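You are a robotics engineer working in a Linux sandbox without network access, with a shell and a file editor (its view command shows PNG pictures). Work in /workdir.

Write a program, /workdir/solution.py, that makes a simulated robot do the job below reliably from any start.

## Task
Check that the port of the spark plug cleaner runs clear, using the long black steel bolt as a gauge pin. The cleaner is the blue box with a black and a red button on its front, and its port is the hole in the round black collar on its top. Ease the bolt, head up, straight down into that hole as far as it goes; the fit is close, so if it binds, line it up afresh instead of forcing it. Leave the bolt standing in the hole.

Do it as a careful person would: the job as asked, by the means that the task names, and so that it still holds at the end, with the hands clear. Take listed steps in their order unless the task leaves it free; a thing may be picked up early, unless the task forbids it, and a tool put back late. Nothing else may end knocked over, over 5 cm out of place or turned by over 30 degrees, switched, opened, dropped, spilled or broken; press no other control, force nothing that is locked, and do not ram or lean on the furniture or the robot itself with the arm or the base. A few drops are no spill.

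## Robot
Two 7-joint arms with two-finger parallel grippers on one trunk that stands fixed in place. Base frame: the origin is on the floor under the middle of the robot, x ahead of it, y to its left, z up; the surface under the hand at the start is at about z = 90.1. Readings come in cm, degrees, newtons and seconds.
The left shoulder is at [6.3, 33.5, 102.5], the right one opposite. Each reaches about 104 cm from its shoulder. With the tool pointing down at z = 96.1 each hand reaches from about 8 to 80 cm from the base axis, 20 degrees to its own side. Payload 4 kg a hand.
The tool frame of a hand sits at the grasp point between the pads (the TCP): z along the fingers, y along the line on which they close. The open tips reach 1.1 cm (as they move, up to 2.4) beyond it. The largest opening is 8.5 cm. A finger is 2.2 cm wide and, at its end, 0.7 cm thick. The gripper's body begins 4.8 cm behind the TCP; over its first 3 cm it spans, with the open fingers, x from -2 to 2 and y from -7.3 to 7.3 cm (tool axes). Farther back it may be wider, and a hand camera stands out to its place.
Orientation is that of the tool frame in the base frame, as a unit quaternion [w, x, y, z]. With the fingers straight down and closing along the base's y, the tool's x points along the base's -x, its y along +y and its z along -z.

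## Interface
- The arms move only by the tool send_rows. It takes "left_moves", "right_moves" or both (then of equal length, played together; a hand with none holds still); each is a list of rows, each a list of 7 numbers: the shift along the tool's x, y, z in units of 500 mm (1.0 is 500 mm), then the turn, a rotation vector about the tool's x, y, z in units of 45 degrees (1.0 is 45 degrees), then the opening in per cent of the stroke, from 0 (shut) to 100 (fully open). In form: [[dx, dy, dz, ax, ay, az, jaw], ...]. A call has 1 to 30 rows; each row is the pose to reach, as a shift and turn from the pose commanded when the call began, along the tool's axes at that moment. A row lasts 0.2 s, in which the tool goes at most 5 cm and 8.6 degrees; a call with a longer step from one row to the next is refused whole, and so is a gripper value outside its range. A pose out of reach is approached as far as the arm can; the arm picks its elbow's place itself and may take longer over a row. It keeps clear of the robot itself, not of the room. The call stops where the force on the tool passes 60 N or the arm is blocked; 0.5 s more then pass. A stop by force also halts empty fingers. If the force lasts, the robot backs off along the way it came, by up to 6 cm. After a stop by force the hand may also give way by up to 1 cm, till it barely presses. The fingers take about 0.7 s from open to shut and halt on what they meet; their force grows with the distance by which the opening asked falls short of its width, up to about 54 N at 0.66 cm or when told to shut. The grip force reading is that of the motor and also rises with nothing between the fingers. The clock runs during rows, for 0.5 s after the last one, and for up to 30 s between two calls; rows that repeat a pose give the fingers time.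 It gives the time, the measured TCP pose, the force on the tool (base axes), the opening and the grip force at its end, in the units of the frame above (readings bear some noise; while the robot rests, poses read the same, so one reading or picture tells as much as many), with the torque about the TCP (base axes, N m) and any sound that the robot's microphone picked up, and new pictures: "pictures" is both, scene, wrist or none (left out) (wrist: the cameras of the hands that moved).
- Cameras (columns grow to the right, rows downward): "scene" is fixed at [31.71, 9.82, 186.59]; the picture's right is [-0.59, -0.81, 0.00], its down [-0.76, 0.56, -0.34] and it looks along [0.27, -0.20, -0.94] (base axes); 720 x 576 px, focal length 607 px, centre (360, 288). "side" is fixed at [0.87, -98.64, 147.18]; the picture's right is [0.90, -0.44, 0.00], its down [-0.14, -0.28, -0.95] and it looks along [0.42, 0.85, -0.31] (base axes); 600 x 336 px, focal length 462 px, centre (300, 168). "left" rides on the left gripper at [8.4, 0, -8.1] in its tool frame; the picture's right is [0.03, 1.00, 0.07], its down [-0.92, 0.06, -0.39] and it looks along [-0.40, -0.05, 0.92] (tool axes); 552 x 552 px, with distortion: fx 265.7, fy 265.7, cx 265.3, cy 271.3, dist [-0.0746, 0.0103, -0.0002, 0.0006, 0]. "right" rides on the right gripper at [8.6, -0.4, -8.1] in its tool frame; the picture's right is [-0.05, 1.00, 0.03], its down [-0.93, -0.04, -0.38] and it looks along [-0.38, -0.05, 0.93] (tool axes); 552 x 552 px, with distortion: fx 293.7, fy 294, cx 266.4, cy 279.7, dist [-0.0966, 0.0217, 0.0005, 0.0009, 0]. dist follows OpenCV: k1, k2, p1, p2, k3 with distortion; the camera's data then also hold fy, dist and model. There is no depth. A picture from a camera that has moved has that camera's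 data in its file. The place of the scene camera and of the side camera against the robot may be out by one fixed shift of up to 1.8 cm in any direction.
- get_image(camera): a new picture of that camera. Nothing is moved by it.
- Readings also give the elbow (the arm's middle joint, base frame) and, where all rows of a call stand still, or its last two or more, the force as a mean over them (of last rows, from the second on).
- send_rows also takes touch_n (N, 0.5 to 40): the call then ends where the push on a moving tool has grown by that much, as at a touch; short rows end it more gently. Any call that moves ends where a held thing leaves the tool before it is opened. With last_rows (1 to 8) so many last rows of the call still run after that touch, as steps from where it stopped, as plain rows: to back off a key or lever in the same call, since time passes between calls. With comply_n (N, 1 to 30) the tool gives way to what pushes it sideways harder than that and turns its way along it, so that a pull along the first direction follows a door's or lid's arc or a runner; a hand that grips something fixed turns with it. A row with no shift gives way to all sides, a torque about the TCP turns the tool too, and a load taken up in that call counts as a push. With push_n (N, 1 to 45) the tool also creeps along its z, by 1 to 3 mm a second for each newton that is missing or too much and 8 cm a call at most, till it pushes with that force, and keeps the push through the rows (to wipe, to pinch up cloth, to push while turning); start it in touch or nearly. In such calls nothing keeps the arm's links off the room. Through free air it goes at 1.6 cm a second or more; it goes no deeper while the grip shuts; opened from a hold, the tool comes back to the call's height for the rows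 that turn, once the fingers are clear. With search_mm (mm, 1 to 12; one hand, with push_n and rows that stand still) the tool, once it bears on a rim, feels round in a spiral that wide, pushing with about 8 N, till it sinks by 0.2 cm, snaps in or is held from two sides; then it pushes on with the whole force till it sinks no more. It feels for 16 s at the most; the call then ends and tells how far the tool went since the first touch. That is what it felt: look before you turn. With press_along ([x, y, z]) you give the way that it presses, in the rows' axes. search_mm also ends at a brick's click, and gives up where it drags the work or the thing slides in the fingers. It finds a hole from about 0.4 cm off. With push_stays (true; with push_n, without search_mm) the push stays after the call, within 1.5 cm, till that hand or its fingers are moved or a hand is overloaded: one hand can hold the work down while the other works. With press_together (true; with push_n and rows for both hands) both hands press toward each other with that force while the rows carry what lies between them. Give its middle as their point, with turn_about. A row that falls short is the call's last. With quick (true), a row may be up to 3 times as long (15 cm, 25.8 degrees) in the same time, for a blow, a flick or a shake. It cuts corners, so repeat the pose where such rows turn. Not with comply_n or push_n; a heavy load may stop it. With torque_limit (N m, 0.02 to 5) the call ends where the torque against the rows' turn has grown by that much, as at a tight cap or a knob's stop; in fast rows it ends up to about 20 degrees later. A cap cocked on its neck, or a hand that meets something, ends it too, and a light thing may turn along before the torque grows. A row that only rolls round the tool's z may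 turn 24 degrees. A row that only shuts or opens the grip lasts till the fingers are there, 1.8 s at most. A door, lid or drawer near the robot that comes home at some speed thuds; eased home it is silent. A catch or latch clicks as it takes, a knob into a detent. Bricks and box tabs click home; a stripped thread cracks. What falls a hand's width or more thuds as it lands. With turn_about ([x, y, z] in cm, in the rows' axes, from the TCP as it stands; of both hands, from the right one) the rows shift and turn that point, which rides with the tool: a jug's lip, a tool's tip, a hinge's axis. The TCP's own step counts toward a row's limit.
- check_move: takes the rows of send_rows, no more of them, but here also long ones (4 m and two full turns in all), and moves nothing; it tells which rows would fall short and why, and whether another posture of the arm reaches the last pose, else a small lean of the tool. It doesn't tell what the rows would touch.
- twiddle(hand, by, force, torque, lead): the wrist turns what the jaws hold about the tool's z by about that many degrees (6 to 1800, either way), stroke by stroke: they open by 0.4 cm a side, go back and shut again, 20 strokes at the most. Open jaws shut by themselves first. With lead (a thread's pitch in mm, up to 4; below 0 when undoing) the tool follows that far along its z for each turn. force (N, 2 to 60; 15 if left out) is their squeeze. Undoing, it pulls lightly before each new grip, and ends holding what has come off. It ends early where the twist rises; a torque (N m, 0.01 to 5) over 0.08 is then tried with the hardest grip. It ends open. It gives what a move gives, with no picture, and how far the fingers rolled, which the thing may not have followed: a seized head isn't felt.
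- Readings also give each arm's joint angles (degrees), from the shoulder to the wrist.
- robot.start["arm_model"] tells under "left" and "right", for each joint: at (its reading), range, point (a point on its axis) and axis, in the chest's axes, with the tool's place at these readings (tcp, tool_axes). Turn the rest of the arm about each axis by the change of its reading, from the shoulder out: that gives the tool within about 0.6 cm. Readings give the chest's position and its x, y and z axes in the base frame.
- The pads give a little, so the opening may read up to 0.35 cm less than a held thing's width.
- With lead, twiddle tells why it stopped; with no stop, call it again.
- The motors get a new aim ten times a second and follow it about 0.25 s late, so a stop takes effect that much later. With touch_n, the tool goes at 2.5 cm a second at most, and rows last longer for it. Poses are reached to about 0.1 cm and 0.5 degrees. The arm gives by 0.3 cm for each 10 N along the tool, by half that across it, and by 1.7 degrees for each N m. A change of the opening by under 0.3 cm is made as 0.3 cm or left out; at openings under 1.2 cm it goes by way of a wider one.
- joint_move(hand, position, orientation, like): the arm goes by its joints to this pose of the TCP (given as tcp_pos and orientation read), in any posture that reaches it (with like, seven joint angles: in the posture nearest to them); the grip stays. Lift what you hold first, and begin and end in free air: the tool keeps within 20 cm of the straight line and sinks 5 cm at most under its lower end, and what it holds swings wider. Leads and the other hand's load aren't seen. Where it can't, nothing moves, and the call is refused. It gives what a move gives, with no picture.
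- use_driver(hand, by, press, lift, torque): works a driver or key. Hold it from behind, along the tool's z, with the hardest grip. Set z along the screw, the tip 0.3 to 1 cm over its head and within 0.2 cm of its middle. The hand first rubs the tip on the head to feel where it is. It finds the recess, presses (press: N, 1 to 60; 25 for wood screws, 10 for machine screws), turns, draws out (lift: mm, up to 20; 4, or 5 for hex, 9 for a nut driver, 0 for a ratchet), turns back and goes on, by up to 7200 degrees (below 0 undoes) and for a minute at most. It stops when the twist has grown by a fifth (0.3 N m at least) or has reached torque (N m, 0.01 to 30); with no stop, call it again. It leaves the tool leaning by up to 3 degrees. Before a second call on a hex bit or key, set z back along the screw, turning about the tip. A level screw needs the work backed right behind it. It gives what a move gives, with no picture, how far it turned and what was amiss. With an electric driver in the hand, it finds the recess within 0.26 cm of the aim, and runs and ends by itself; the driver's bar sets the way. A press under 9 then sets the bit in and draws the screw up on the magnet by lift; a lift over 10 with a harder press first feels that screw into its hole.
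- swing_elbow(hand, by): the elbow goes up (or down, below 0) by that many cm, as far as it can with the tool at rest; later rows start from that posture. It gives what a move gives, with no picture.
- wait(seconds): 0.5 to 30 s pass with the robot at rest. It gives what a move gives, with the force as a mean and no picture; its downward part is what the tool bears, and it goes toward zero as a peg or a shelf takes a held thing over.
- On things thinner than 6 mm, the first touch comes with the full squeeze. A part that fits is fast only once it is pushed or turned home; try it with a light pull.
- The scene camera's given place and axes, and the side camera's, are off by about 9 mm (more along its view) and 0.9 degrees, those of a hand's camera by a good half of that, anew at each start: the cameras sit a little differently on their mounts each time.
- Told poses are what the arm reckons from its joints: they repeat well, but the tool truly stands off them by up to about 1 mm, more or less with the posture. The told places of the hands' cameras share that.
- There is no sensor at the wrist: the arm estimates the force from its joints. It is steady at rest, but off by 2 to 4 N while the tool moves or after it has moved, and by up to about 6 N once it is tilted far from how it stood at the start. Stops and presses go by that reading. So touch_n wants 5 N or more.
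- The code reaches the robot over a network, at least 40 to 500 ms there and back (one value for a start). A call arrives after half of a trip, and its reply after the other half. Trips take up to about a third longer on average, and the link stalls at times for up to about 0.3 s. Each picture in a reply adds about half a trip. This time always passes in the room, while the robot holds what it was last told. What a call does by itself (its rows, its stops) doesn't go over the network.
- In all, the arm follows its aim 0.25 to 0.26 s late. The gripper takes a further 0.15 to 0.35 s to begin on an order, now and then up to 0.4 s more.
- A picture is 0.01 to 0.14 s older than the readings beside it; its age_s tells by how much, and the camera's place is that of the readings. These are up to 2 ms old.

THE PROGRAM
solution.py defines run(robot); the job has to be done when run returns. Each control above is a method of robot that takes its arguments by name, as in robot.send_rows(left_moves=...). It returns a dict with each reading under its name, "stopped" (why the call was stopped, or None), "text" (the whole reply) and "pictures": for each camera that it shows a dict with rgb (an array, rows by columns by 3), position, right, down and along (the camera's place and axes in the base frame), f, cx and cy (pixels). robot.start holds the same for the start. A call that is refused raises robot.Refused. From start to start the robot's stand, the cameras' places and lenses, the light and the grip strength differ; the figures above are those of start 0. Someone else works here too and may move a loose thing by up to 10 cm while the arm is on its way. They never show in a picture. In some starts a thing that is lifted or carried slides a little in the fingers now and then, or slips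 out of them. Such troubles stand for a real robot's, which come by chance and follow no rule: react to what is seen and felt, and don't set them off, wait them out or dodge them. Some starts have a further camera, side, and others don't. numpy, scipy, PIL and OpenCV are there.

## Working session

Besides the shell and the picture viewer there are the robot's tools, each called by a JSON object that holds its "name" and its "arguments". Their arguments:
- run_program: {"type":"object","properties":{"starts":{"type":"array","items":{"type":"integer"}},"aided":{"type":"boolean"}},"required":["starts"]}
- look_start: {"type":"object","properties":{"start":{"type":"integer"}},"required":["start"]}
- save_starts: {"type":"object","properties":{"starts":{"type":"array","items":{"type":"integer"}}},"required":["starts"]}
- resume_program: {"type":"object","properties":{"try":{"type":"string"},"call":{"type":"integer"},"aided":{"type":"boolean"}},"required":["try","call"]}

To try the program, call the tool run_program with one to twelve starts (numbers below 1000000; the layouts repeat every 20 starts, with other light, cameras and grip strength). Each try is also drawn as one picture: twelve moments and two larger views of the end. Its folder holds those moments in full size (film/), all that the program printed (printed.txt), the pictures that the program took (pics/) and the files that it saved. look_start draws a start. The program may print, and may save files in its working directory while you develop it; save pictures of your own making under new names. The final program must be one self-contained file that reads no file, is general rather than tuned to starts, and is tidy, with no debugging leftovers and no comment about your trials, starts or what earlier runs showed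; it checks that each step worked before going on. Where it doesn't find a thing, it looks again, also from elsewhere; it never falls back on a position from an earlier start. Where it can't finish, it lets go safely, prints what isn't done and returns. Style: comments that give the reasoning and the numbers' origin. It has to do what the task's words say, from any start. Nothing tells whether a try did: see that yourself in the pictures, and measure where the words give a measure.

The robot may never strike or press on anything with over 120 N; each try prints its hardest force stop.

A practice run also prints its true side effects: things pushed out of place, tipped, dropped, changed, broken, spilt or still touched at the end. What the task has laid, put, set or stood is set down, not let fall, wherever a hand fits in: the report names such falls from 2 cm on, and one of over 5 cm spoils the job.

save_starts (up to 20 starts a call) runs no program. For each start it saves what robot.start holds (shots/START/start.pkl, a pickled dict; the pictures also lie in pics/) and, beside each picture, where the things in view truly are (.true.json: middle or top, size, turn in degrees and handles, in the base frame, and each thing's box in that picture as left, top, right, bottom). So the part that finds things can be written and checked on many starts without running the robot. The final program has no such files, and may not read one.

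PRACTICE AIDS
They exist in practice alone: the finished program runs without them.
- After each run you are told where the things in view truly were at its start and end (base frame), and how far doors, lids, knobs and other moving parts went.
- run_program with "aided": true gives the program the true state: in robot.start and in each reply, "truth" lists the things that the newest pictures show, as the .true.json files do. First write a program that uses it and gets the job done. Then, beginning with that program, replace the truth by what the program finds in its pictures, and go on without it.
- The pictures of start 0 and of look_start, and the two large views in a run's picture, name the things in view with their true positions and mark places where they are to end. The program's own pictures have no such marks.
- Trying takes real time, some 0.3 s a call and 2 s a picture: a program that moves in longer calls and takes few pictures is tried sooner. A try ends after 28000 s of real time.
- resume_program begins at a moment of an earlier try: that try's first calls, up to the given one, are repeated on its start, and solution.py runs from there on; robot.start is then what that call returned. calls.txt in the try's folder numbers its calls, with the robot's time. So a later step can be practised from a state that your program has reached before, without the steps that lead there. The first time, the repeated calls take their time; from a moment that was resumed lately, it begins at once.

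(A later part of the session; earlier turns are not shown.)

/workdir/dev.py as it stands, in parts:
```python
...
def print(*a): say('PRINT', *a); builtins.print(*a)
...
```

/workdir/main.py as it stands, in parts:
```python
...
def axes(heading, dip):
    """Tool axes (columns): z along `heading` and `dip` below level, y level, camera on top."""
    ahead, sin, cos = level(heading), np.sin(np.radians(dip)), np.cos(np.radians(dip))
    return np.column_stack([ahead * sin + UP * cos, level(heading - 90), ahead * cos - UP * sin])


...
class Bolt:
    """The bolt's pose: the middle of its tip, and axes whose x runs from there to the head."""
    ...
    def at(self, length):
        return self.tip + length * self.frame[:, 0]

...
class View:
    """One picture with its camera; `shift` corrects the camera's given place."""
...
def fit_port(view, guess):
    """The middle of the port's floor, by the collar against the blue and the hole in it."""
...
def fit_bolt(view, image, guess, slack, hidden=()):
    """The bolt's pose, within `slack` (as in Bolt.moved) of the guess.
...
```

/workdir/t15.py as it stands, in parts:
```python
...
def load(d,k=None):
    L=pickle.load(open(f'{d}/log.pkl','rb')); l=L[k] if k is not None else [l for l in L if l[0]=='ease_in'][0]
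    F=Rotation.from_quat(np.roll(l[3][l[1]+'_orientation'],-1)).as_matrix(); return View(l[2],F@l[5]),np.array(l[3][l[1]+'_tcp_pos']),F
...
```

{"name": "run_program", "arguments": {"starts": [1000,1001,1002,1003,1004,1005,1006,1007,1008,1009]}}

```text
start 1000: the program ran to its end; ended at 314 s after 154 calls; force stops 0; side effects: none; picture: runs/017_start1000/film.png
truly, at the start (base frame, cm): long M14 bolt middle [43.8, -4.2, 91.0], turned -93.0 degrees; plug port top [80.8, -3.9, 99.1], turned -93.0 degrees; 68 mm wheel bearing middle [56.3, 17.5, 91.2], turned -109.0 degrees; radiator cap middle [56.3, -37.2, 90.8], turned -138.0 degrees; tail lamp bulb middle [60.5, -14.3, 92.6], turned -48.0 degrees; tail lamp bulb middle [63.9, -26.7, 92.6], turned -119.0 degrees; 68 mm wheel bearing middle [54.9, 30.9, 91.2], turned -116.0 degrees; tool battery middle [54.1, -48.6, 93.3], turned -125.0 degrees; tail lamp bulb middle [67.2, -16.7, 92.6], turned -102.0 degrees; spark plug middle [65.3, 12.5, 91.0], turned -97.0 degrees; bearing packer feed lever middle [75.2, 17.1, 122.2], turned to -0.0 degrees (shut 0.0, open 70.0); spark plug middle [65.6, 8.1, 91.0], turned -94.0 degrees; spark plug middle [65.4, 4.6, 91.0], turned -94.0 degrees; spark lead's boot middle [74.0, -10.5, 99.9], turned -3.0 degrees; spark plug middle [65.3, 0.4, 91.0], turned -75.0 degrees; bulb test button middle [73.7, -29.8, 94.5], slid to -0.0 (shut 0.0, open 0.4)
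truly, at the end (base frame, cm): long M14 bolt middle [80.8, -4.0, 104.1], turned 82.0 degrees; plug port top [80.8, -3.9, 99.1], turned -93.0 degrees; tool battery middle [54.1, -48.6, 93.3], turned -125.0 degrees; radiator cap middle [56.3, -37.2, 90.8], turned -138.0 degrees; 68 mm wheel bearing middle [54.9, 30.9, 91.2], turned -116.0 degrees; shop sponge middle [32.3, 51.4, 91.9]; sanding block middle [48.5, 56.1, 91.6], turned 3.0 degrees; 68 mm wheel bearing middle [58.9, 46.2, 91.2], turned -48.0 degrees; vent button middle [65.6, -53.8, 96.1], slid to -0.0 (shut 0.0, open 0.4); cap tester pump middle [73.9, -55.7, 108.3], turned to -0.0 degrees (shut 0.0, open 32.0); tail lamp bulb middle [63.9, -26.7, 92.6], turned -119.0 degrees; heater dial middle [70.5, 44.6, 94.4], turned to 0.0 degrees (shut 0.0, open 120.0); tool battery middle [53.2, -63.9, 93.3], turned -93.0 degrees; 68 mm wheel bearing middle [56.3, 17.5, 91.2], turned -109.0 degrees; bearing packer feed lever middle [75.2, 17.1, 122.2], turned to -0.0 degrees (shut 0.0, open 70.0); bulb test button middle [73.7, -29.8, 94.5], slid to -0.0 (shut 0.0, open 0.4)
truly, parts that move: bearing packer feed lever turns from 0 (shut) to 70 (open) degrees: -0 at the start, -0 to -0 on the way, -0 at the end; bulb test button slides from 0 (shut) to 4 (open) mm: -0 at the start, -0 to -0 on the way, -0 at the end; heater dial turns from 0 (shut) to 120 (open) degrees: 0 at the start, 0 to 0 on the way, 0 at the end; bearing packer quill slides from 0 (shut) to 75 (open) mm: -0 at the start, -0 to -0 on the way, -0 at the end; vent button slides from 0 (shut) to 4 (open) mm: -0 at the start, -0 to -0 on the way, -0 at the end; cap tester pump turns from 0 (shut) to 32 (open) degrees: -0 at the start, -0 to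 -0 on the way, -0 at the end; blast button slides from 0 (shut) to 4 (open) mm: -0 at the start, -0 to -0 on the way, -0 at the end; spark button slides from 0 (shut) to 4 (open) mm: -0 at the start, -0 to -0 on the way, -0 at the end
Setback: stopped in row 6 (right hand): the held thing left the tool; the commanded pose is now the measured one.
Setback: stopped in row 13 (right hand): the held thing left the tool; the commanded pose is now the measured one.
Setback: stopped in row 6 (left hand): the held thing left the tool; the commanded pose is now the measured one.
Setback: stopped in row 13 (left hand): the held thing left the tool; the commanded pose is now the measured one.
Setback: stopped in row 21 (right hand): the held thing left the tool; the commanded pose is now the measured one.
The port runs clear: the bolt stands in it, head up, as deep as it goes.

start 1001: the program ran to its end; ended at 125 s after 59 calls; force stops 0; side effects: none; picture: runs/017_start1001/film.png
truly, at the start (base frame, cm): long M14 bolt middle [46.4, -3.2, 91.9], turned -88.0 degrees; plug port top [83.4, -0.2, 100.0], turned -88.0 degrees; tail lamp bulb middle [62.4, -9.6, 93.4], turned -145.0 degrees; 68 mm wheel bearing middle [53.6, 30.9, 92.0], turned -115.0 degrees; spark plug middle [67.3, 10.7, 91.9], turned -89.0 degrees; spark plug middle [67.2, 14.7, 91.9], turned -81.0 degrees; spark plug middle [67.4, 7.2, 91.9], turned -89.0 degrees; spark plug middle [66.9, 3.5, 91.9], turned -86.0 degrees; bearing packer feed lever middle [76.2, 20.4, 123.0], turned to -0.0 degrees (shut 0.0, open 70.0); 68 mm wheel bearing middle [62.8, 28.4, 92.0], turned -24.0 degrees; blast button middle [72.3, 4.0, 96.5], slid to -0.0 (shut 0.0, open 0.4); tail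 lamp bulb middle [70.1, -21.9, 93.4], turned -113.0 degrees; radiator cap middle [63.2, -34.1, 91.7], turned -122.0 degrees; spark button middle [72.5, -2.5, 96.5], slid to -0.0 (shut 0.0, open 0.4); tail lamp bulb middle [72.0, -15.3, 93.4], turned -97.0 degrees
truly, at the end (base frame, cm): 
truly, parts that move: bearing packer feed lever turns from 0 (shut) to 70 (open) degrees: -0 at the start, -0 to -0 on the way, -0 at the end; blast button slides from 0 (shut) to 4 (open) mm: -0 at the start, -0 to -0 on the way, -0 at the end; spark button slides from 0 (shut) to 4 (open) mm: -0 at the start, -0 to -0 on the way, -0 at the end; heater dial turns from 0 (shut) to 120 (open) degrees: 0 at the start, 0 to 0 on the way, 0 at the end; bearing packer quill slides from 0 (shut) to 75 (open) mm: -0 at the start, -0 to -0 on the way, -0 at the end; vent button slides from 0 (shut) to 4 (open) mm: -0 at the start, -0 to -0 on the way, -0 at the end; cap tester pump turns from 0 (shut) to 32 (open) degrees: -0 at the start, -0 to -0 on the way, -0 at the end; plug shield turns from 0 (shut) to 100 (open) degrees: 96 at the start, 96 to 96 on the way, 96 at the end
The port runs clear: the bolt stands in it, head up, as deep as it goes.

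start 1002: the program ran to its end; ended at 202 s after 98 calls; force stops 0; side effects: none; picture: runs/017_start1002/film.png
truly, at the start (base frame, cm): long M14 bolt middle [47.7, 0.4, 89.9], turned -84.0 degrees; plug port top [84.2, 6.1, 98.0], turned -84.0 degrees; 68 mm wheel bearing middle [57.1, 22.0, 90.1], turned 1.0 degrees; tail lamp bulb middle [62.9, -5.3, 91.5], turned -90.0 degrees; tail lamp bulb middle [67.6, -10.5, 91.5], turned -122.0 degrees; 68 mm wheel bearing middle [58.6, 35.1, 90.1], turned -34.0 degrees; bearing packer feed lever middle [75.6, 26.1, 121.1], turned to -0.0 degrees (shut 0.0, open 70.0); radiator cap middle [64.6, -33.2, 89.7], turned -106.0 degrees
truly, at the end (base frame, cm): long M14 bolt middle [84.2, 6.1, 103.0], turned -152.0 degrees; plug port top [84.2, 6.1, 98.0], turned -84.0 degrees; 68 mm wheel bearing middle [58.6, 35.1, 90.1], turned -34.0 degrees; sanding block middle [46.4, 56.5, 90.5], turned -58.0 degrees; bearing packer feed lever middle [75.6, 26.1, 121.1], turned to -0.0 degrees (shut 0.0, open 70.0); 68 mm wheel bearing middle [58.2, 51.8, 90.1], turned -96.0 degrees; shop sponge middle [28.2, 53.7, 90.8]; tool battery middle [66.5, -45.1, 92.2], turned -79.0 degrees; tool battery middle [60.6, -56.2, 92.2], turned -85.0 degrees; radiator cap middle [64.6, -33.2, 89.7], turned -106.0 degrees; 68 mm wheel bearing middle [57.1, 22.0, 90.1], turned 1.0 degrees; heater dial middle [67.0, 52.6, 93.3], turned to 0.0 degrees (shut 0.0, open 120.0); bearing packer quill middle [78.5, 32.6, 106.3], slid to -0.0 (shut 0.0, open 7.5); vent button middle [76.6, -43.3, 95.0], slid to -0.0 (shut 0.0, open 0.4); spark plug middle [67.1, 19.8, 89.9], turned -77.0 degrees; cap tester pump middle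 [85.0, -43.9, 107.2], turned to -0.0 degrees (shut 0.0, open 32.0)
truly, parts that move: bearing packer feed lever turns from 0 (shut) to 70 (open) degrees: -0 at the start, -0 to -0 on the way, -0 at the end; heater dial turns from 0 (shut) to 120 (open) degrees: 0 at the start, 0 to 0 on the way, 0 at the end; bearing packer quill slides from 0 (shut) to 75 (open) mm: -0 at the start, -0 to -0 on the way, -0 at the end; vent button slides from 0 (shut) to 4 (open) mm: -0 at the start, -0 to -0 on the way, -0 at the end; cap tester pump turns from 0 (shut) to 32 (open) degrees: -0 at the start, -0 to -0 on the way, -0 at the end; blast button slides from 0 (shut) to 4 (open) mm: -0 at the start, -0 to -0 on the way, -0 at the end; spark button slides from 0 (shut) to 4 (open) mm: -0 at the start, -0 to -0 on the way, -0 at the end; plug shield turns from 0 (shut) to 100 (open) degrees: 97.5 at the start, 97.5 to 97.5 on the way, 97.5 at the end
Setback: stopped in row 1 (right hand): the held thing left the tool; the commanded pose is now the measured one.
Setback: stopped in row 5 (right hand): the held thing left the tool; the commanded pose is now the measured one.
The port runs clear: the bolt stands in it, head up, as deep as it goes.

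start 1003: the program ran to its end; ended at 146 s after 82 calls; force stops 0; side effects: none; picture: runs/017_start1003/film.png
truly, at the start (base frame, cm): long M14 bolt middle [47.6, -0.9, 91.8], turned -84.0 degrees; plug port top [84.2, 5.0, 99.9], turned -84.0 degrees; 68 mm wheel bearing middle [55.5, 26.5, 91.9], turned -74.0 degrees; tail lamp bulb middle [64.0, -9.6, 93.3], turned -71.0 degrees; 68 mm wheel bearing middle [54.5, 38.2, 91.9], turned -79.0 degrees; tail lamp bulb middle [65.7, -3.2, 93.3], turned -102.0 degrees; spark plug middle [67.0, 18.9, 91.8], turned -99.0 degrees; spark plug middle [67.3, 14.6, 91.8], turned -85.0 degrees; bearing packer feed lever middle [75.5, 25.0, 123.0], turned to -0.0 degrees (shut 0.0, open 70.0); spark plug middle [67.7, 11.2, 91.8], turned -85.0 degrees; spark plug middle [68.0, 7.4, 91.8], turned -88.0 degrees
truly, at the end (base frame, cm): long M14 bolt middle [84.3, 4.9, 104.9], turned -150.0 degrees; plug port top [84.2, 5.0, 99.9], turned -84.0 degrees; 68 mm wheel bearing middle [54.5, 38.2, 91.9], turned -79.0 degrees; 68 mm wheel bearing middle [60.1, 45.6, 91.9], turned -43.0 degrees; sanding block middle [45.3, 57.9, 92.4], turned -1.0 degrees; 68 mm wheel bearing middle [55.5, 26.5, 91.9], turned -74.0 degrees; shop sponge middle [27.9, 52.4, 92.7]; bearing packer feed lever middle [75.5, 25.0, 123.0], turned to -0.0 degrees (shut 0.0, open 70.0); tool battery middle [66.5, -46.3, 94.1], turned -76.0 degrees; heater dial middle [66.8, 51.4, 95.2], turned to 0.0 degrees (shut 0.0, open 120.0); bearing packer quill middle [78.4, 31.5, 108.2], slid to -0.0 (shut 0.0, open 7.5); radiator cap middle [70.9, -31.6, 91.6], turned -136.0 degrees; vent button middle [76.7, -48.9, 96.8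], slid to -0.0 (shut 0.0, open 0.4); spark plug middle [67.0, 18.9, 91.8], turned -99.0 degrees; cap tester pump middle [85.1, -49.1, 109.1], turned to -0.0 degrees (shut 0.0, open 32.0); tool battery middle [69.9, -63.0, 94.1], turned -137.0 degrees
truly, parts that move: bearing packer feed lever turns from 0 (shut) to 70 (open) degrees: -0 at the start, -0 to -0 on the way, -0 at the end; heater dial turns from 0 (shut) to 120 (open) degrees: 0 at the start, 0 to 0 on the way, 0 at the end; bearing packer quill slides from 0 (shut) to 75 (open) mm: -0 at the start, -0 to -0 on the way, -0 at the end; vent button slides from 0 (shut) to 4 (open) mm: -0 at the start, -0 to -0 on the way, -0 at the end; cap tester pump turns from 0 (shut) to 32 (open) degrees: -0 at the start, -0 to -0 on the way, -0 at the end; blast button slides from 0 (shut) to 4 (open) mm: -0 at the start, -0 to -0 on the way, -0 at the end; spark button slides from 0 (shut) to 4 (open) mm: -0 at the start, -0 to -0 on the way, -0 at the end; plug shield turns from 0 (shut) to 100 (open) degrees: 95.7 at the start, 95.7 to 95.7 on the way, 95.7 at the end
Setback: stopped in row 7 (right hand): the held thing left the tool; the commanded pose is now the measured one.
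The port runs clear: the bolt stands in it, head up, as deep as it goes.

start 1004: the program ran to its end; ended at 111 s after 60 calls; force stops 0; side effects: none; picture: runs/017_start1004/film.png
truly, at the start (base frame, cm): long M14 bolt middle [51.8, -2.8, 90.5], turned -85.0 degrees; plug port top [88.5, 2.5, 98.6], turned -85.0 degrees; 68 mm wheel bearing middle [61.4, 21.7, 90.6], turned -16.0 degrees; 68 mm wheel bearing middle [56.4, 35.1, 90.6], turned -12.0 degrees; tail lamp bulb middle [66.8, -8.4, 92.0], turned -60.0 degrees; shop sponge middle [32.9, 50.7, 91.3]; tail lamp bulb middle [68.8, -13.6, 92.0], turned -31.0 degrees
truly, at the end (base frame, cm): long M14 bolt middle [88.5, 2.5, 103.5], turned -85.0 degrees; plug port top [88.5, 2.5, 98.6], turned -85.0 degrees; 68 mm wheel bearing middle [56.4, 35.1, 90.6], turned -12.0 degrees; shop sponge middle [32.9, 50.7, 91.3]; sanding block middle [50.9, 54.5, 91.1], turned -12.0 degrees; 68 mm wheel bearing middle [64.8, 45.6, 90.6], turned -109.0 degrees; tool battery middle [68.0, -49.4, 92.8], turned -100.0 degrees; 68 mm wheel bearing middle [61.4, 21.7, 90.6], turned -16.0 degrees; heater dial middle [71.7, 49.2, 93.9], turned to 0.0 degrees (shut 0.0, open 120.0); radiator cap middle [69.1, -33.9, 90.3], turned -132.0 degrees; bearing packer feed lever middle [80.0, 22.7, 121.6], turned to -0.0 degrees (shut 0.0, open 70.0); bearing packer quill middle [83.0, 29.1, 106.9], slid to -0.0 (shut 0.0, open 7.5)
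truly, parts that move: heater dial turns from 0 (shut) to 120 (open) degrees: 0 at the start, 0 to 0 on the way, 0 at the end; bearing packer feed lever turns from 0 (shut) to 70 (open) degrees: -0 at the start, -0 to -0 on the way, -0 at the end; bearing packer quill slides from 0 (shut) to 75 (open) mm: -0 at the start, -0 to -0 on the way, -0 at the end; blast button slides from 0 (shut) to 4 (open) mm: -0 at the start, -0 to -0 on the way, -0 at the end; spark button slides from 0 (shut) to 4 (open) mm: -0 at the start, -0 to -0 on the way, -0 at the end; plug shield turns from 0 (shut) to 100 (open) degrees: 97.2 at the start, 97.2 to 97.2 on the way, 97.2 at the end; bulb test button slides from 0 (shut) to 4 (open) mm: -0 at the start, -0 to -0 on the way, -0 at the end
The port runs clear: the bolt stands in it, head up, as deep as it goes.

start 1005: the program ran to its end; ended at 117 s after 61 calls; force stops 0; side effects: none; picture: runs/017_start1005/film.png
truly, at the start (base frame, cm): long M14 bolt middle [52.8, -1.1, 90.6], turned -87.0 degrees; plug port top [89.6, 2.7, 98.7], turned -87.0 degrees; tail lamp bulb middle [67.8, -12.3, 92.1], turned -109.0 degrees; 68 mm wheel bearing middle [62.3, 33.3, 90.7], turned -60.0 degrees
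truly, at the end (base frame, cm): long M14 bolt middle [89.6, 2.8, 103.6], turned -86.0 degrees; plug port top [89.6, 2.7, 98.7], turned -87.0 degrees; shop sponge middle [35.9, 53.1, 91.4]; 68 mm wheel bearing middle [62.3, 33.3, 90.7], turned -60.0 degrees; tool battery middle [66.7, -50.1, 92.9], turned -77.0 degrees; sanding block middle [58.5, 58.4, 91.2], turned 13.0 degrees; 68 mm wheel bearing middle [66.6, 50.3, 90.7], turned -86.0 degrees; radiator cap middle [67.6, -29.4, 90.4], turned -61.0 degrees; heater dial middle [74.7, 50.0, 94.0], turned to 0.0 degrees (shut 0.0, open 120.0); bearing packer feed lever middle [82.0, 23.2, 121.8], turned to -0.0 degrees (shut 0.0, open 70.0); 68 mm wheel bearing middle [71.5, 29.4, 90.7], turned -75.0 degrees; tool battery middle [71.3, -60.5, 92.9], turned -81.0 degrees; bearing packer quill middle [85.2, 29.5, 107.0], slid to -0.0 (shut 0.0, open 7.5)
truly, parts that move: heater dial turns from 0 (shut) to 120 (open) degrees: 0 at the start, 0 to 0 on the way, 0 at the end; bearing packer feed lever turns from 0 (shut) to 70 (open) degrees: -0 at the start, -0 to -0 on the way, -0 at the end; bearing packer quill slides from 0 (shut) to 75 (open) mm: -0 at the start, -0 to -0 on the way, -0 at the end; blast button slides from 0 (shut) to 4 (open) mm: -0 at the start, -0 to -0 on the way, -0 at the end; spark button slides from 0 (shut) to 4 (open) mm: -0 at the start, -0 to -0 on the way, -0 at the end; plug shield turns from 0 (shut) to 100 (open) degrees: 96.4 at the start, 96.4 to 96.4 on the way, 96.4 at the end; bulb test button slides from 0 (shut) to 4 (open) mm: -0 at the start, -0 to -0 on the way, -0 at the end
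The port runs clear: the bolt stands in it, head up, as deep as it goes.

start 1006: the program ran to its end; ended at 126 s after 65 calls; force stops 0; side effects: none; picture: runs/017_start1006/film.png
truly, at the start (base frame, cm): long M14 bolt middle [50.7, -3.2, 90.8], turned -91.0 degrees; plug port top [87.7, -2.0, 98.9], turned -91.0 degrees; 68 mm wheel bearing middle [59.7, 22.4, 90.9], turned -33.0 degrees; tail lamp bulb middle [66.7, -15.3, 92.3], turned -140.0 degrees; 68 mm wheel bearing middle [62.2, 32.3, 90.9], turned -97.0 degrees; radiator cap middle [61.0, -35.7, 90.6], turned -46.0 degrees; shop sponge middle [37.8, 52.1, 91.6]
truly, at the end (base frame, cm): long M14 bolt middle [87.7, -2.0, 103.8], turned -91.0 degrees; plug port top [87.7, -2.0, 98.9], turned -91.0 degrees; shop sponge middle [37.8, 52.1, 91.6]; tool battery middle [61.9, -47.9, 93.1], turned -129.0 degrees; radiator cap middle [61.0, -35.7, 90.6], turned -46.0 degrees; sanding block middle [55.6, 55.5, 91.4], turned -55.0 degrees; 68 mm wheel bearing middle [62.2, 32.3, 90.9], turned -97.0 degrees; 68 mm wheel bearing middle [59.7, 22.4, 90.9], turned -33.0 degrees; 68 mm wheel bearing middle [70.6, 37.3, 90.9], turned -145.0 degrees; tool battery middle [64.3, -63.9, 93.1], turned -102.0 degrees; heater dial middle [76.2, 46.3, 94.2], turned to 0.0 degrees (shut 0.0, open 120.0); tail lamp bulb middle [72.3, -24.2, 92.3], turned -142.0 degrees; bearing packer feed lever middle [81.6, 19.0, 121.9], turned to -0.0 degrees (shut 0.0, open 70.0); tail lamp bulb middle [66.7, -15.3, 92.3], turned -140.0 degrees; vent button middle [77.6, -56.1, 95.8], slid to -0.0 (shut 0.0, open 0.4)
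truly, parts that move: heater dial turns from 0 (shut) to 120 (open) degrees: 0 at the start, 0 to 0 on the way, 0 at the end; bearing packer feed lever turns from 0 (shut) to 70 (open) degrees: -0 at the start, -0 to -0 on the way, -0 at the end; vent button slides from 0 (shut) to 4 (open) mm: -0 at the start, -0 to -0 on the way, -0 at the end; blast button slides from 0 (shut) to 4 (open) mm: -0 at the start, -0 to -0 on the way, -0 at the end; spark button slides from 0 (shut) to 4 (open) mm: -0 at the start, -0 to -0 on the way, -0 at the end; plug shield turns from 0 (shut) to 100 (open) degrees: 95.8 at the start, 95.8 to 95.8 on the way, 95.8 at the end; bearing packer quill slides from 0 (shut) to 75 (open) mm: -0 at the start, -0 to -0 on the way, -0 at the end; bulb test button slides from 0 (shut) to 4 (open) mm: -0 at the start, -0 to -0 on the way, -0 at the end
The port runs clear: the bolt stands in it, head up, as deep as it goes.

start 1007: the program ran to its end; ended at 135 s after 77 calls; force stops 0; side effects: none; picture: runs/017_start1007/film.png
truly, at the start (base frame, cm): long M14 bolt middle [47.3, -2.0, 90.0], turned -89.0 degrees; plug port top [84.3, 0.4, 98.1], turned -89.0 degrees; tail lamp bulb middle [62.9, -16.1, 91.5], turned -44.0 degrees; 68 mm wheel bearing middle [63.0, 22.7, 90.1], turned -91.0 degrees; bearing packer feed lever middle [77.5, 21.1, 121.2], turned to -0.0 degrees (shut 0.0, open 70.0)
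truly, at the end (base frame, cm): long M14 bolt middle [84.3, 0.4, 103.0], turned -89.0 degrees; plug port top [84.3, 0.4, 98.1], turned -89.0 degrees; 68 mm wheel bearing middle [57.5, 39.6, 90.1], turned -75.0 degrees; shop sponge middle [32.8, 52.9, 90.8]; sanding block middle [52.3, 55.7, 90.6], turned 27.0 degrees; tool battery middle [61.7, -49.0, 92.3], turned -109.0 degrees; tool battery middle [57.8, -59.6, 92.3], turned -112.0 degrees; 68 mm wheel bearing middle [66.5, 35.1, 90.1], turned -103.0 degrees; radiator cap middle [65.4, -31.1, 89.8], turned -91.0 degrees; bearing packer feed lever middle [77.5, 21.1, 121.2], turned to -0.0 degrees (shut 0.0, open 70.0); heater dial middle [71.3, 48.3, 93.4], turned to 0.0 degrees (shut 0.0, open 120.0); 68 mm wheel bearing middle [63.0, 22.7, 90.1], turned -91.0 degrees; vent button middle [74.6, -52.3, 95.0], slid to -0.0 (shut 0.0, open 0.4); bearing packer quill middle [81.0, 27.4, 106.4], slid to -0.0 (shut 0.0, open 7.5); tail lamp bulb middle [62.9, -16.1, 91.5], turned -44.0 degrees; cap tester pump middle [83.0, -53.6, 107.2], turned to -0.0 degrees (shut 0.0, open 32.0)
truly, parts that move: bearing packer feed lever turns from 0 (shut) to 70 (open) degrees: -0 at the start, -0 to -0 on the way, -0 at the end; heater dial turns from 0 (shut) to 120 (open) degrees: 0 at the start, 0 to 0 on the way, 0 at the end; bearing packer quill slides from 0 (shut) to 75 (open) mm: -0 at the start, -0 to -0 on the way, -0 at the end; vent button slides from 0 (shut) to 4 (open) mm: -0 at the start, -0 to -0 on the way, -0 at the end; cap tester pump turns from 0 (shut) to 32 (open) degrees: -0 at the start, -0 to -0 on the way, -0 at the end; blast button slides from 0 (shut) to 4 (open) mm: -0 at the start, -0 to -0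 on the way, -0 at the end; spark button slides from 0 (shut) to 4 (open) mm: -0 at the start, -0 to -0 on the way, -0 at the end; plug shield turns from 0 (shut) to 100 (open) degrees: 91.3 at the start, 91.3 to 91.3 on the way, 91.3 at the end
Setback: stopped in row 8 (right hand): the held thing left the tool; the commanded pose is now the measured one.
The port runs clear: the bolt stands in it, head up, as deep as it goes.

start 1008: the program ran to its end; ended at 109 s after 60 calls; force stops 0; side effects: none; picture: runs/017_start1008/film.png
truly, at the start (base frame, cm): long M14 bolt middle [49.7, 2.7, 90.7], turned -85.0 degrees; plug port top [86.3, 7.9, 98.8], turned -85.0 degrees; 68 mm wheel bearing middle [63.6, 31.3, 90.9], turned -28.0 degrees; 68 mm wheel bearing middle [56.5, 42.4, 90.9], turned -56.0 degrees; bearing packer feed lever middle [77.9, 28.1, 121.9], turned to -0.0 degrees (shut 0.0, open 70.0); tail lamp bulb middle [66.0, -6.1, 92.3], turned -93.0 degrees; spark plug middle [69.1, 22.2, 90.7], turned -111.0 degrees; spark plug middle [69.6, 17.8, 90.7], turned -86.0 degrees; spark plug middle [69.9, 14.3, 90.7], turned -86.0 degrees; tail lamp bulb middle [69.5, -17.4, 92.3], turned -80.0 degrees; spark plug middle [70.6, 9.9, 90.7], turned -109.0 degrees; shop sponge middle [30.9, 56.2, 91.6]; blast button middle [75.0, 11.4, 95.3], slid to -0.0 (shut 0.0, open 0.4); bearing packer quill middle [81.0, 34.5, 107.2], slid to -0.0 (shut 0.0, open 7.5); 68 mm wheel bearing middle [64.5, 48.8, 90.9], turned -29.0 degrees
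truly, at the end (base frame, cm): long M14 bolt middle [86.3, 7.8, 103.8], turned -84.0 degrees; plug port top [86.3, 7.9, 98.8], turned -85.0 degrees; 68 mm wheel bearing middle [56.5, 42.4, 90.9], turned -56.0 degrees; tool battery middle [65.9, -41.9, 93.0], turned -119.0 degrees; shop sponge middle [30.9, 56.2, 91.6]; bearing packer feed lever middle [77.9, 28.1, 121.9], turned to -0.0 degrees (shut 0.0, open 70.0); 68 mm wheel bearing middle [63.6, 31.3, 90.9], turned -28.0 degrees; 68 mm wheel bearing middle [64.5, 48.8, 90.9], turned -29.0 degrees; sanding block middle [54.6, 62.0, 91.3], turned -12.0 degrees; heater dial middle [69.7, 54.6, 94.1], turned to 0.0 degrees (shut 0.0, open 120.0); bearing packer quill middle [81.0, 34.5, 107.2], slid to -0.0 (shut 0.0, open 7.5); spark plug middle [69.1, 22.2, 90.7], turned -111.0 degrees; radiator cap middle [71.9, -27.7, 90.5], turned -58.0 degrees; tool battery middle [73.6, -55.7, 93.0], turned -51.0 degrees; tail lamp bulb middle [69.5, -17.4, 92.3], turned -80.0 degrees; parts dish middle [60.0, -68.7, 91.4], turned -99.0 degrees
truly, parts that move: bearing packer feed lever turns from 0 (shut) to 70 (open) degrees: -0 at the start, -0 to -0 on the way, -0 at the end; blast button slides from 0 (shut) to 4 (open) mm: -0 at the start, -0 to -0 on the way, -0 at the end; bearing packer quill slides from 0 (shut) to 75 (open) mm: -0 at the start, -0 to -0 on the way, -0 at the end; heater dial turns from 0 (shut) to 120 (open) degrees: 0 at the start, 0 to 0 on the way, 0 at the end; vent button slides from 0 (shut) to 4 (open) mm: -0 at the start, -0 to -0 on the way, -0 at the end; spark button slides from 0 (shut) to 4 (open) mm: -0 at the start, -0 to -0 on the way, -0 at the end; bulb test button slides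 from 0 (shut) to 4 (open) mm: -0 at the start, -0 to -0 on the way, -0 at the end; plug shield turns from 0 (shut) to 100 (open) degrees: 90.4 at the start, 90.4 to 90.4 on the way, 90.4 at the end
The port runs clear: the bolt stands in it, head up, as deep as it goes.

start 1009: the program ran to its end; ended at 256 s after 123 calls; force stops 0; side effects: none; picture: runs/017_start1009/film.png
truly, at the start (base frame, cm): long M14 bolt middle [46.0, -10.0, 90.7], turned -97.0 degrees; plug port top [82.9, -12.3, 98.8], turned -97.0 degrees; tail lamp bulb middle [60.1, -18.2, 92.3], turned -50.0 degrees; 68 mm wheel bearing middle [61.1, 10.2, 90.9], turned -110.0 degrees; tail lamp bulb middle [67.0, -31.2, 92.3], turned -119.0 degrees; tail lamp bulb middle [68.2, -22.2, 92.3], turned -105.0 degrees; spark lead's boot middle [75.7, -18.4, 99.6], turned -7.0 degrees; spark button middle [71.8, -13.0, 95.3], slid to -0.0 (shut 0.0, open 0.4); 68 mm wheel bearing middle [64.1, 24.1, 90.9], turned -77.0 degrees; spark plug middle [68.9, 5.2, 90.7], turned -77.0 degrees; spark plug middle [68.2, 1.0, 90.7], turned -88.0 degrees; radiator cap middle [63.2, -46.3, 90.5], turned -49.0 degrees; bearing packer feed lever middle [78.8, 9.1, 121.9], turned to -0.0 degrees (shut 0.0, open 70.0); spark plug middle [67.3, -3.3, 90.7], turned -83.0 degrees; spark plug middle [68.3, -7.1, 90.7], turned -68.0 degrees; tool battery middle [54.2, -56.1, 93.0], turned -57.0 degrees
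truly, at the end (base frame, cm): long M14 bolt middle [83.0, -12.4, 103.8], turned 148.0 degrees; plug port top [82.9, -12.3, 98.8], turned -97.0 degrees; shop sponge middle [38.5, 46.3, 91.6]; tool battery middle [54.2, -56.1, 93.0], turned -57.0 degrees; 68 mm wheel bearing middle [63.0, 34.7, 90.9], turned -71.0 degrees; sanding block middle [64.2, 45.5, 91.3], turned -38.0 degrees; radiator cap middle [63.2, -46.3, 90.5], turned -49.0 degrees; tail lamp bulb middle [67.0, -31.2, 92.3], turned -119.0 degrees; tail lamp bulb middle [60.1, -18.2, 92.3], turned -50.0 degrees; 68 mm wheel bearing middle [64.1, 24.1, 90.9], turned -77.0 degrees; bulb test button middle [74.0, -37.7, 94.2], slid to -0.0 (shut 0.0, open 0.4); tail lamp bulb middle [68.2, -22.2, 92.3], turned -105.0 degrees; heater dial middle [76.2, 36.8, 94.1], turned to 0.0 degrees (shut 0.0, open 120.0); wire brush middle [60.4, 69.9, 91.8], turned -87.0 degrees; spark lead's boot middle [75.7, -18.4, 99.6], turned -7.0 degrees; shop rag middle [41.6, 70.9, 89.9], its own corners [[31.1, 82.8, 89.9], [29.5, 61.1, 90.0], [51.4, 59.4, 89.9], [53.0, 81.2, 90.0]], 100% lying open
truly, parts that move: spark button slides from 0 (shut) to 4 (open) mm: -0 at the start, -0 to -0 on the way, -0 at the end; bearing packer feed lever turns from 0 (shut) to 70 (open) degrees: -0 at the start, -0 to -0 on the way, -0 at the end; heater dial turns from 0 (shut) to 120 (open) degrees: 0 at the start, 0 to 0 on the way, 0 at the end; bulb test button slides from 0 (shut) to 4 (open) mm: -0 at the start, -0 to -0 on the way, -0 at the end; vent button slides from 0 (shut) to 4 (open) mm: -0 at the start, -0 to -0 on the way, -0 at the end; blast button slides from 0 (shut) to 4 (open) mm: -0 at the start, -0 to -0 on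 the way, -0 at the end; plug shield turns from 0 (shut) to 100 (open) degrees: 95.9 at the start, 95.9 to 95.9 on the way, 95.9 at the end; bearing packer quill slides from 0 (shut) to 75 (open) mm: -0 at the start, -0 to -0 on the way, -0 at the end
Setback: stopped in row 11 (right hand): the held thing left the tool; the commanded pose is now the measured one.
Setback: stopped in row 10 (left hand): the held thing left the tool; the commanded pose is now the measured one.
Setback: stopped in row 8 (left hand): the held thing left the tool; the commanded pose is now the measured one.
The port runs clear: the bolt stands in it, head up, as deep as it goes.
```

View /workdir/runs/017_start1001/film.png

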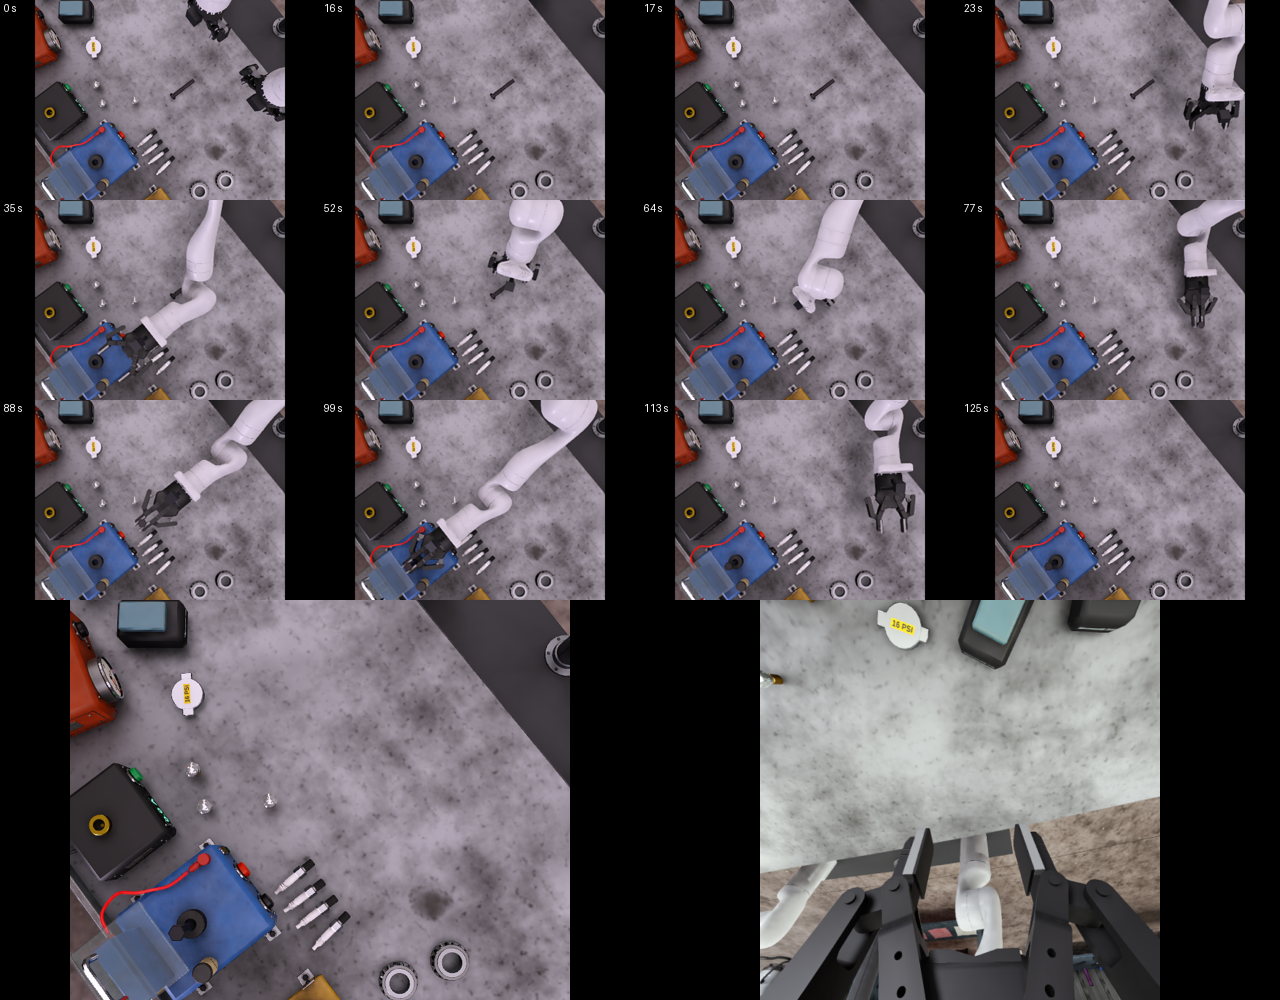

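```bash
cd /workdir && ls runs/017_start1001/pics | grep png | tail -3; cmp main.py solution.py && echo same
```

```text
060_right.png
064_right.png
067_right.png
same
```

```bash
cd /workdir && python3 - <<'EOF'
import json,cv2,numpy as np
from main import *
j=json.load(open('runs/017_start1001/pics/067_right.json')); j['rgb']=cv2.imread('runs/017_start1001/pics/067_right.png')[:,:,::-1]
v=View(j); p,g=fit_port(v,np.array([83.4,-.2,100.]))
b,q=fit_bolt(v,v.blue,Bolt(p,axes(2,0)),(2.2,.7,.7,4,4),(0,4))
print('collar fit',round(g,2),'bolt fit',round(q,2),'head top minus port floor',(b.at(9.9)-p).round(2))
EOF
```

```text
collar fit 0.91 bolt fit 1.0 head top minus port floor [0.25 0.08 9.9 ]
```

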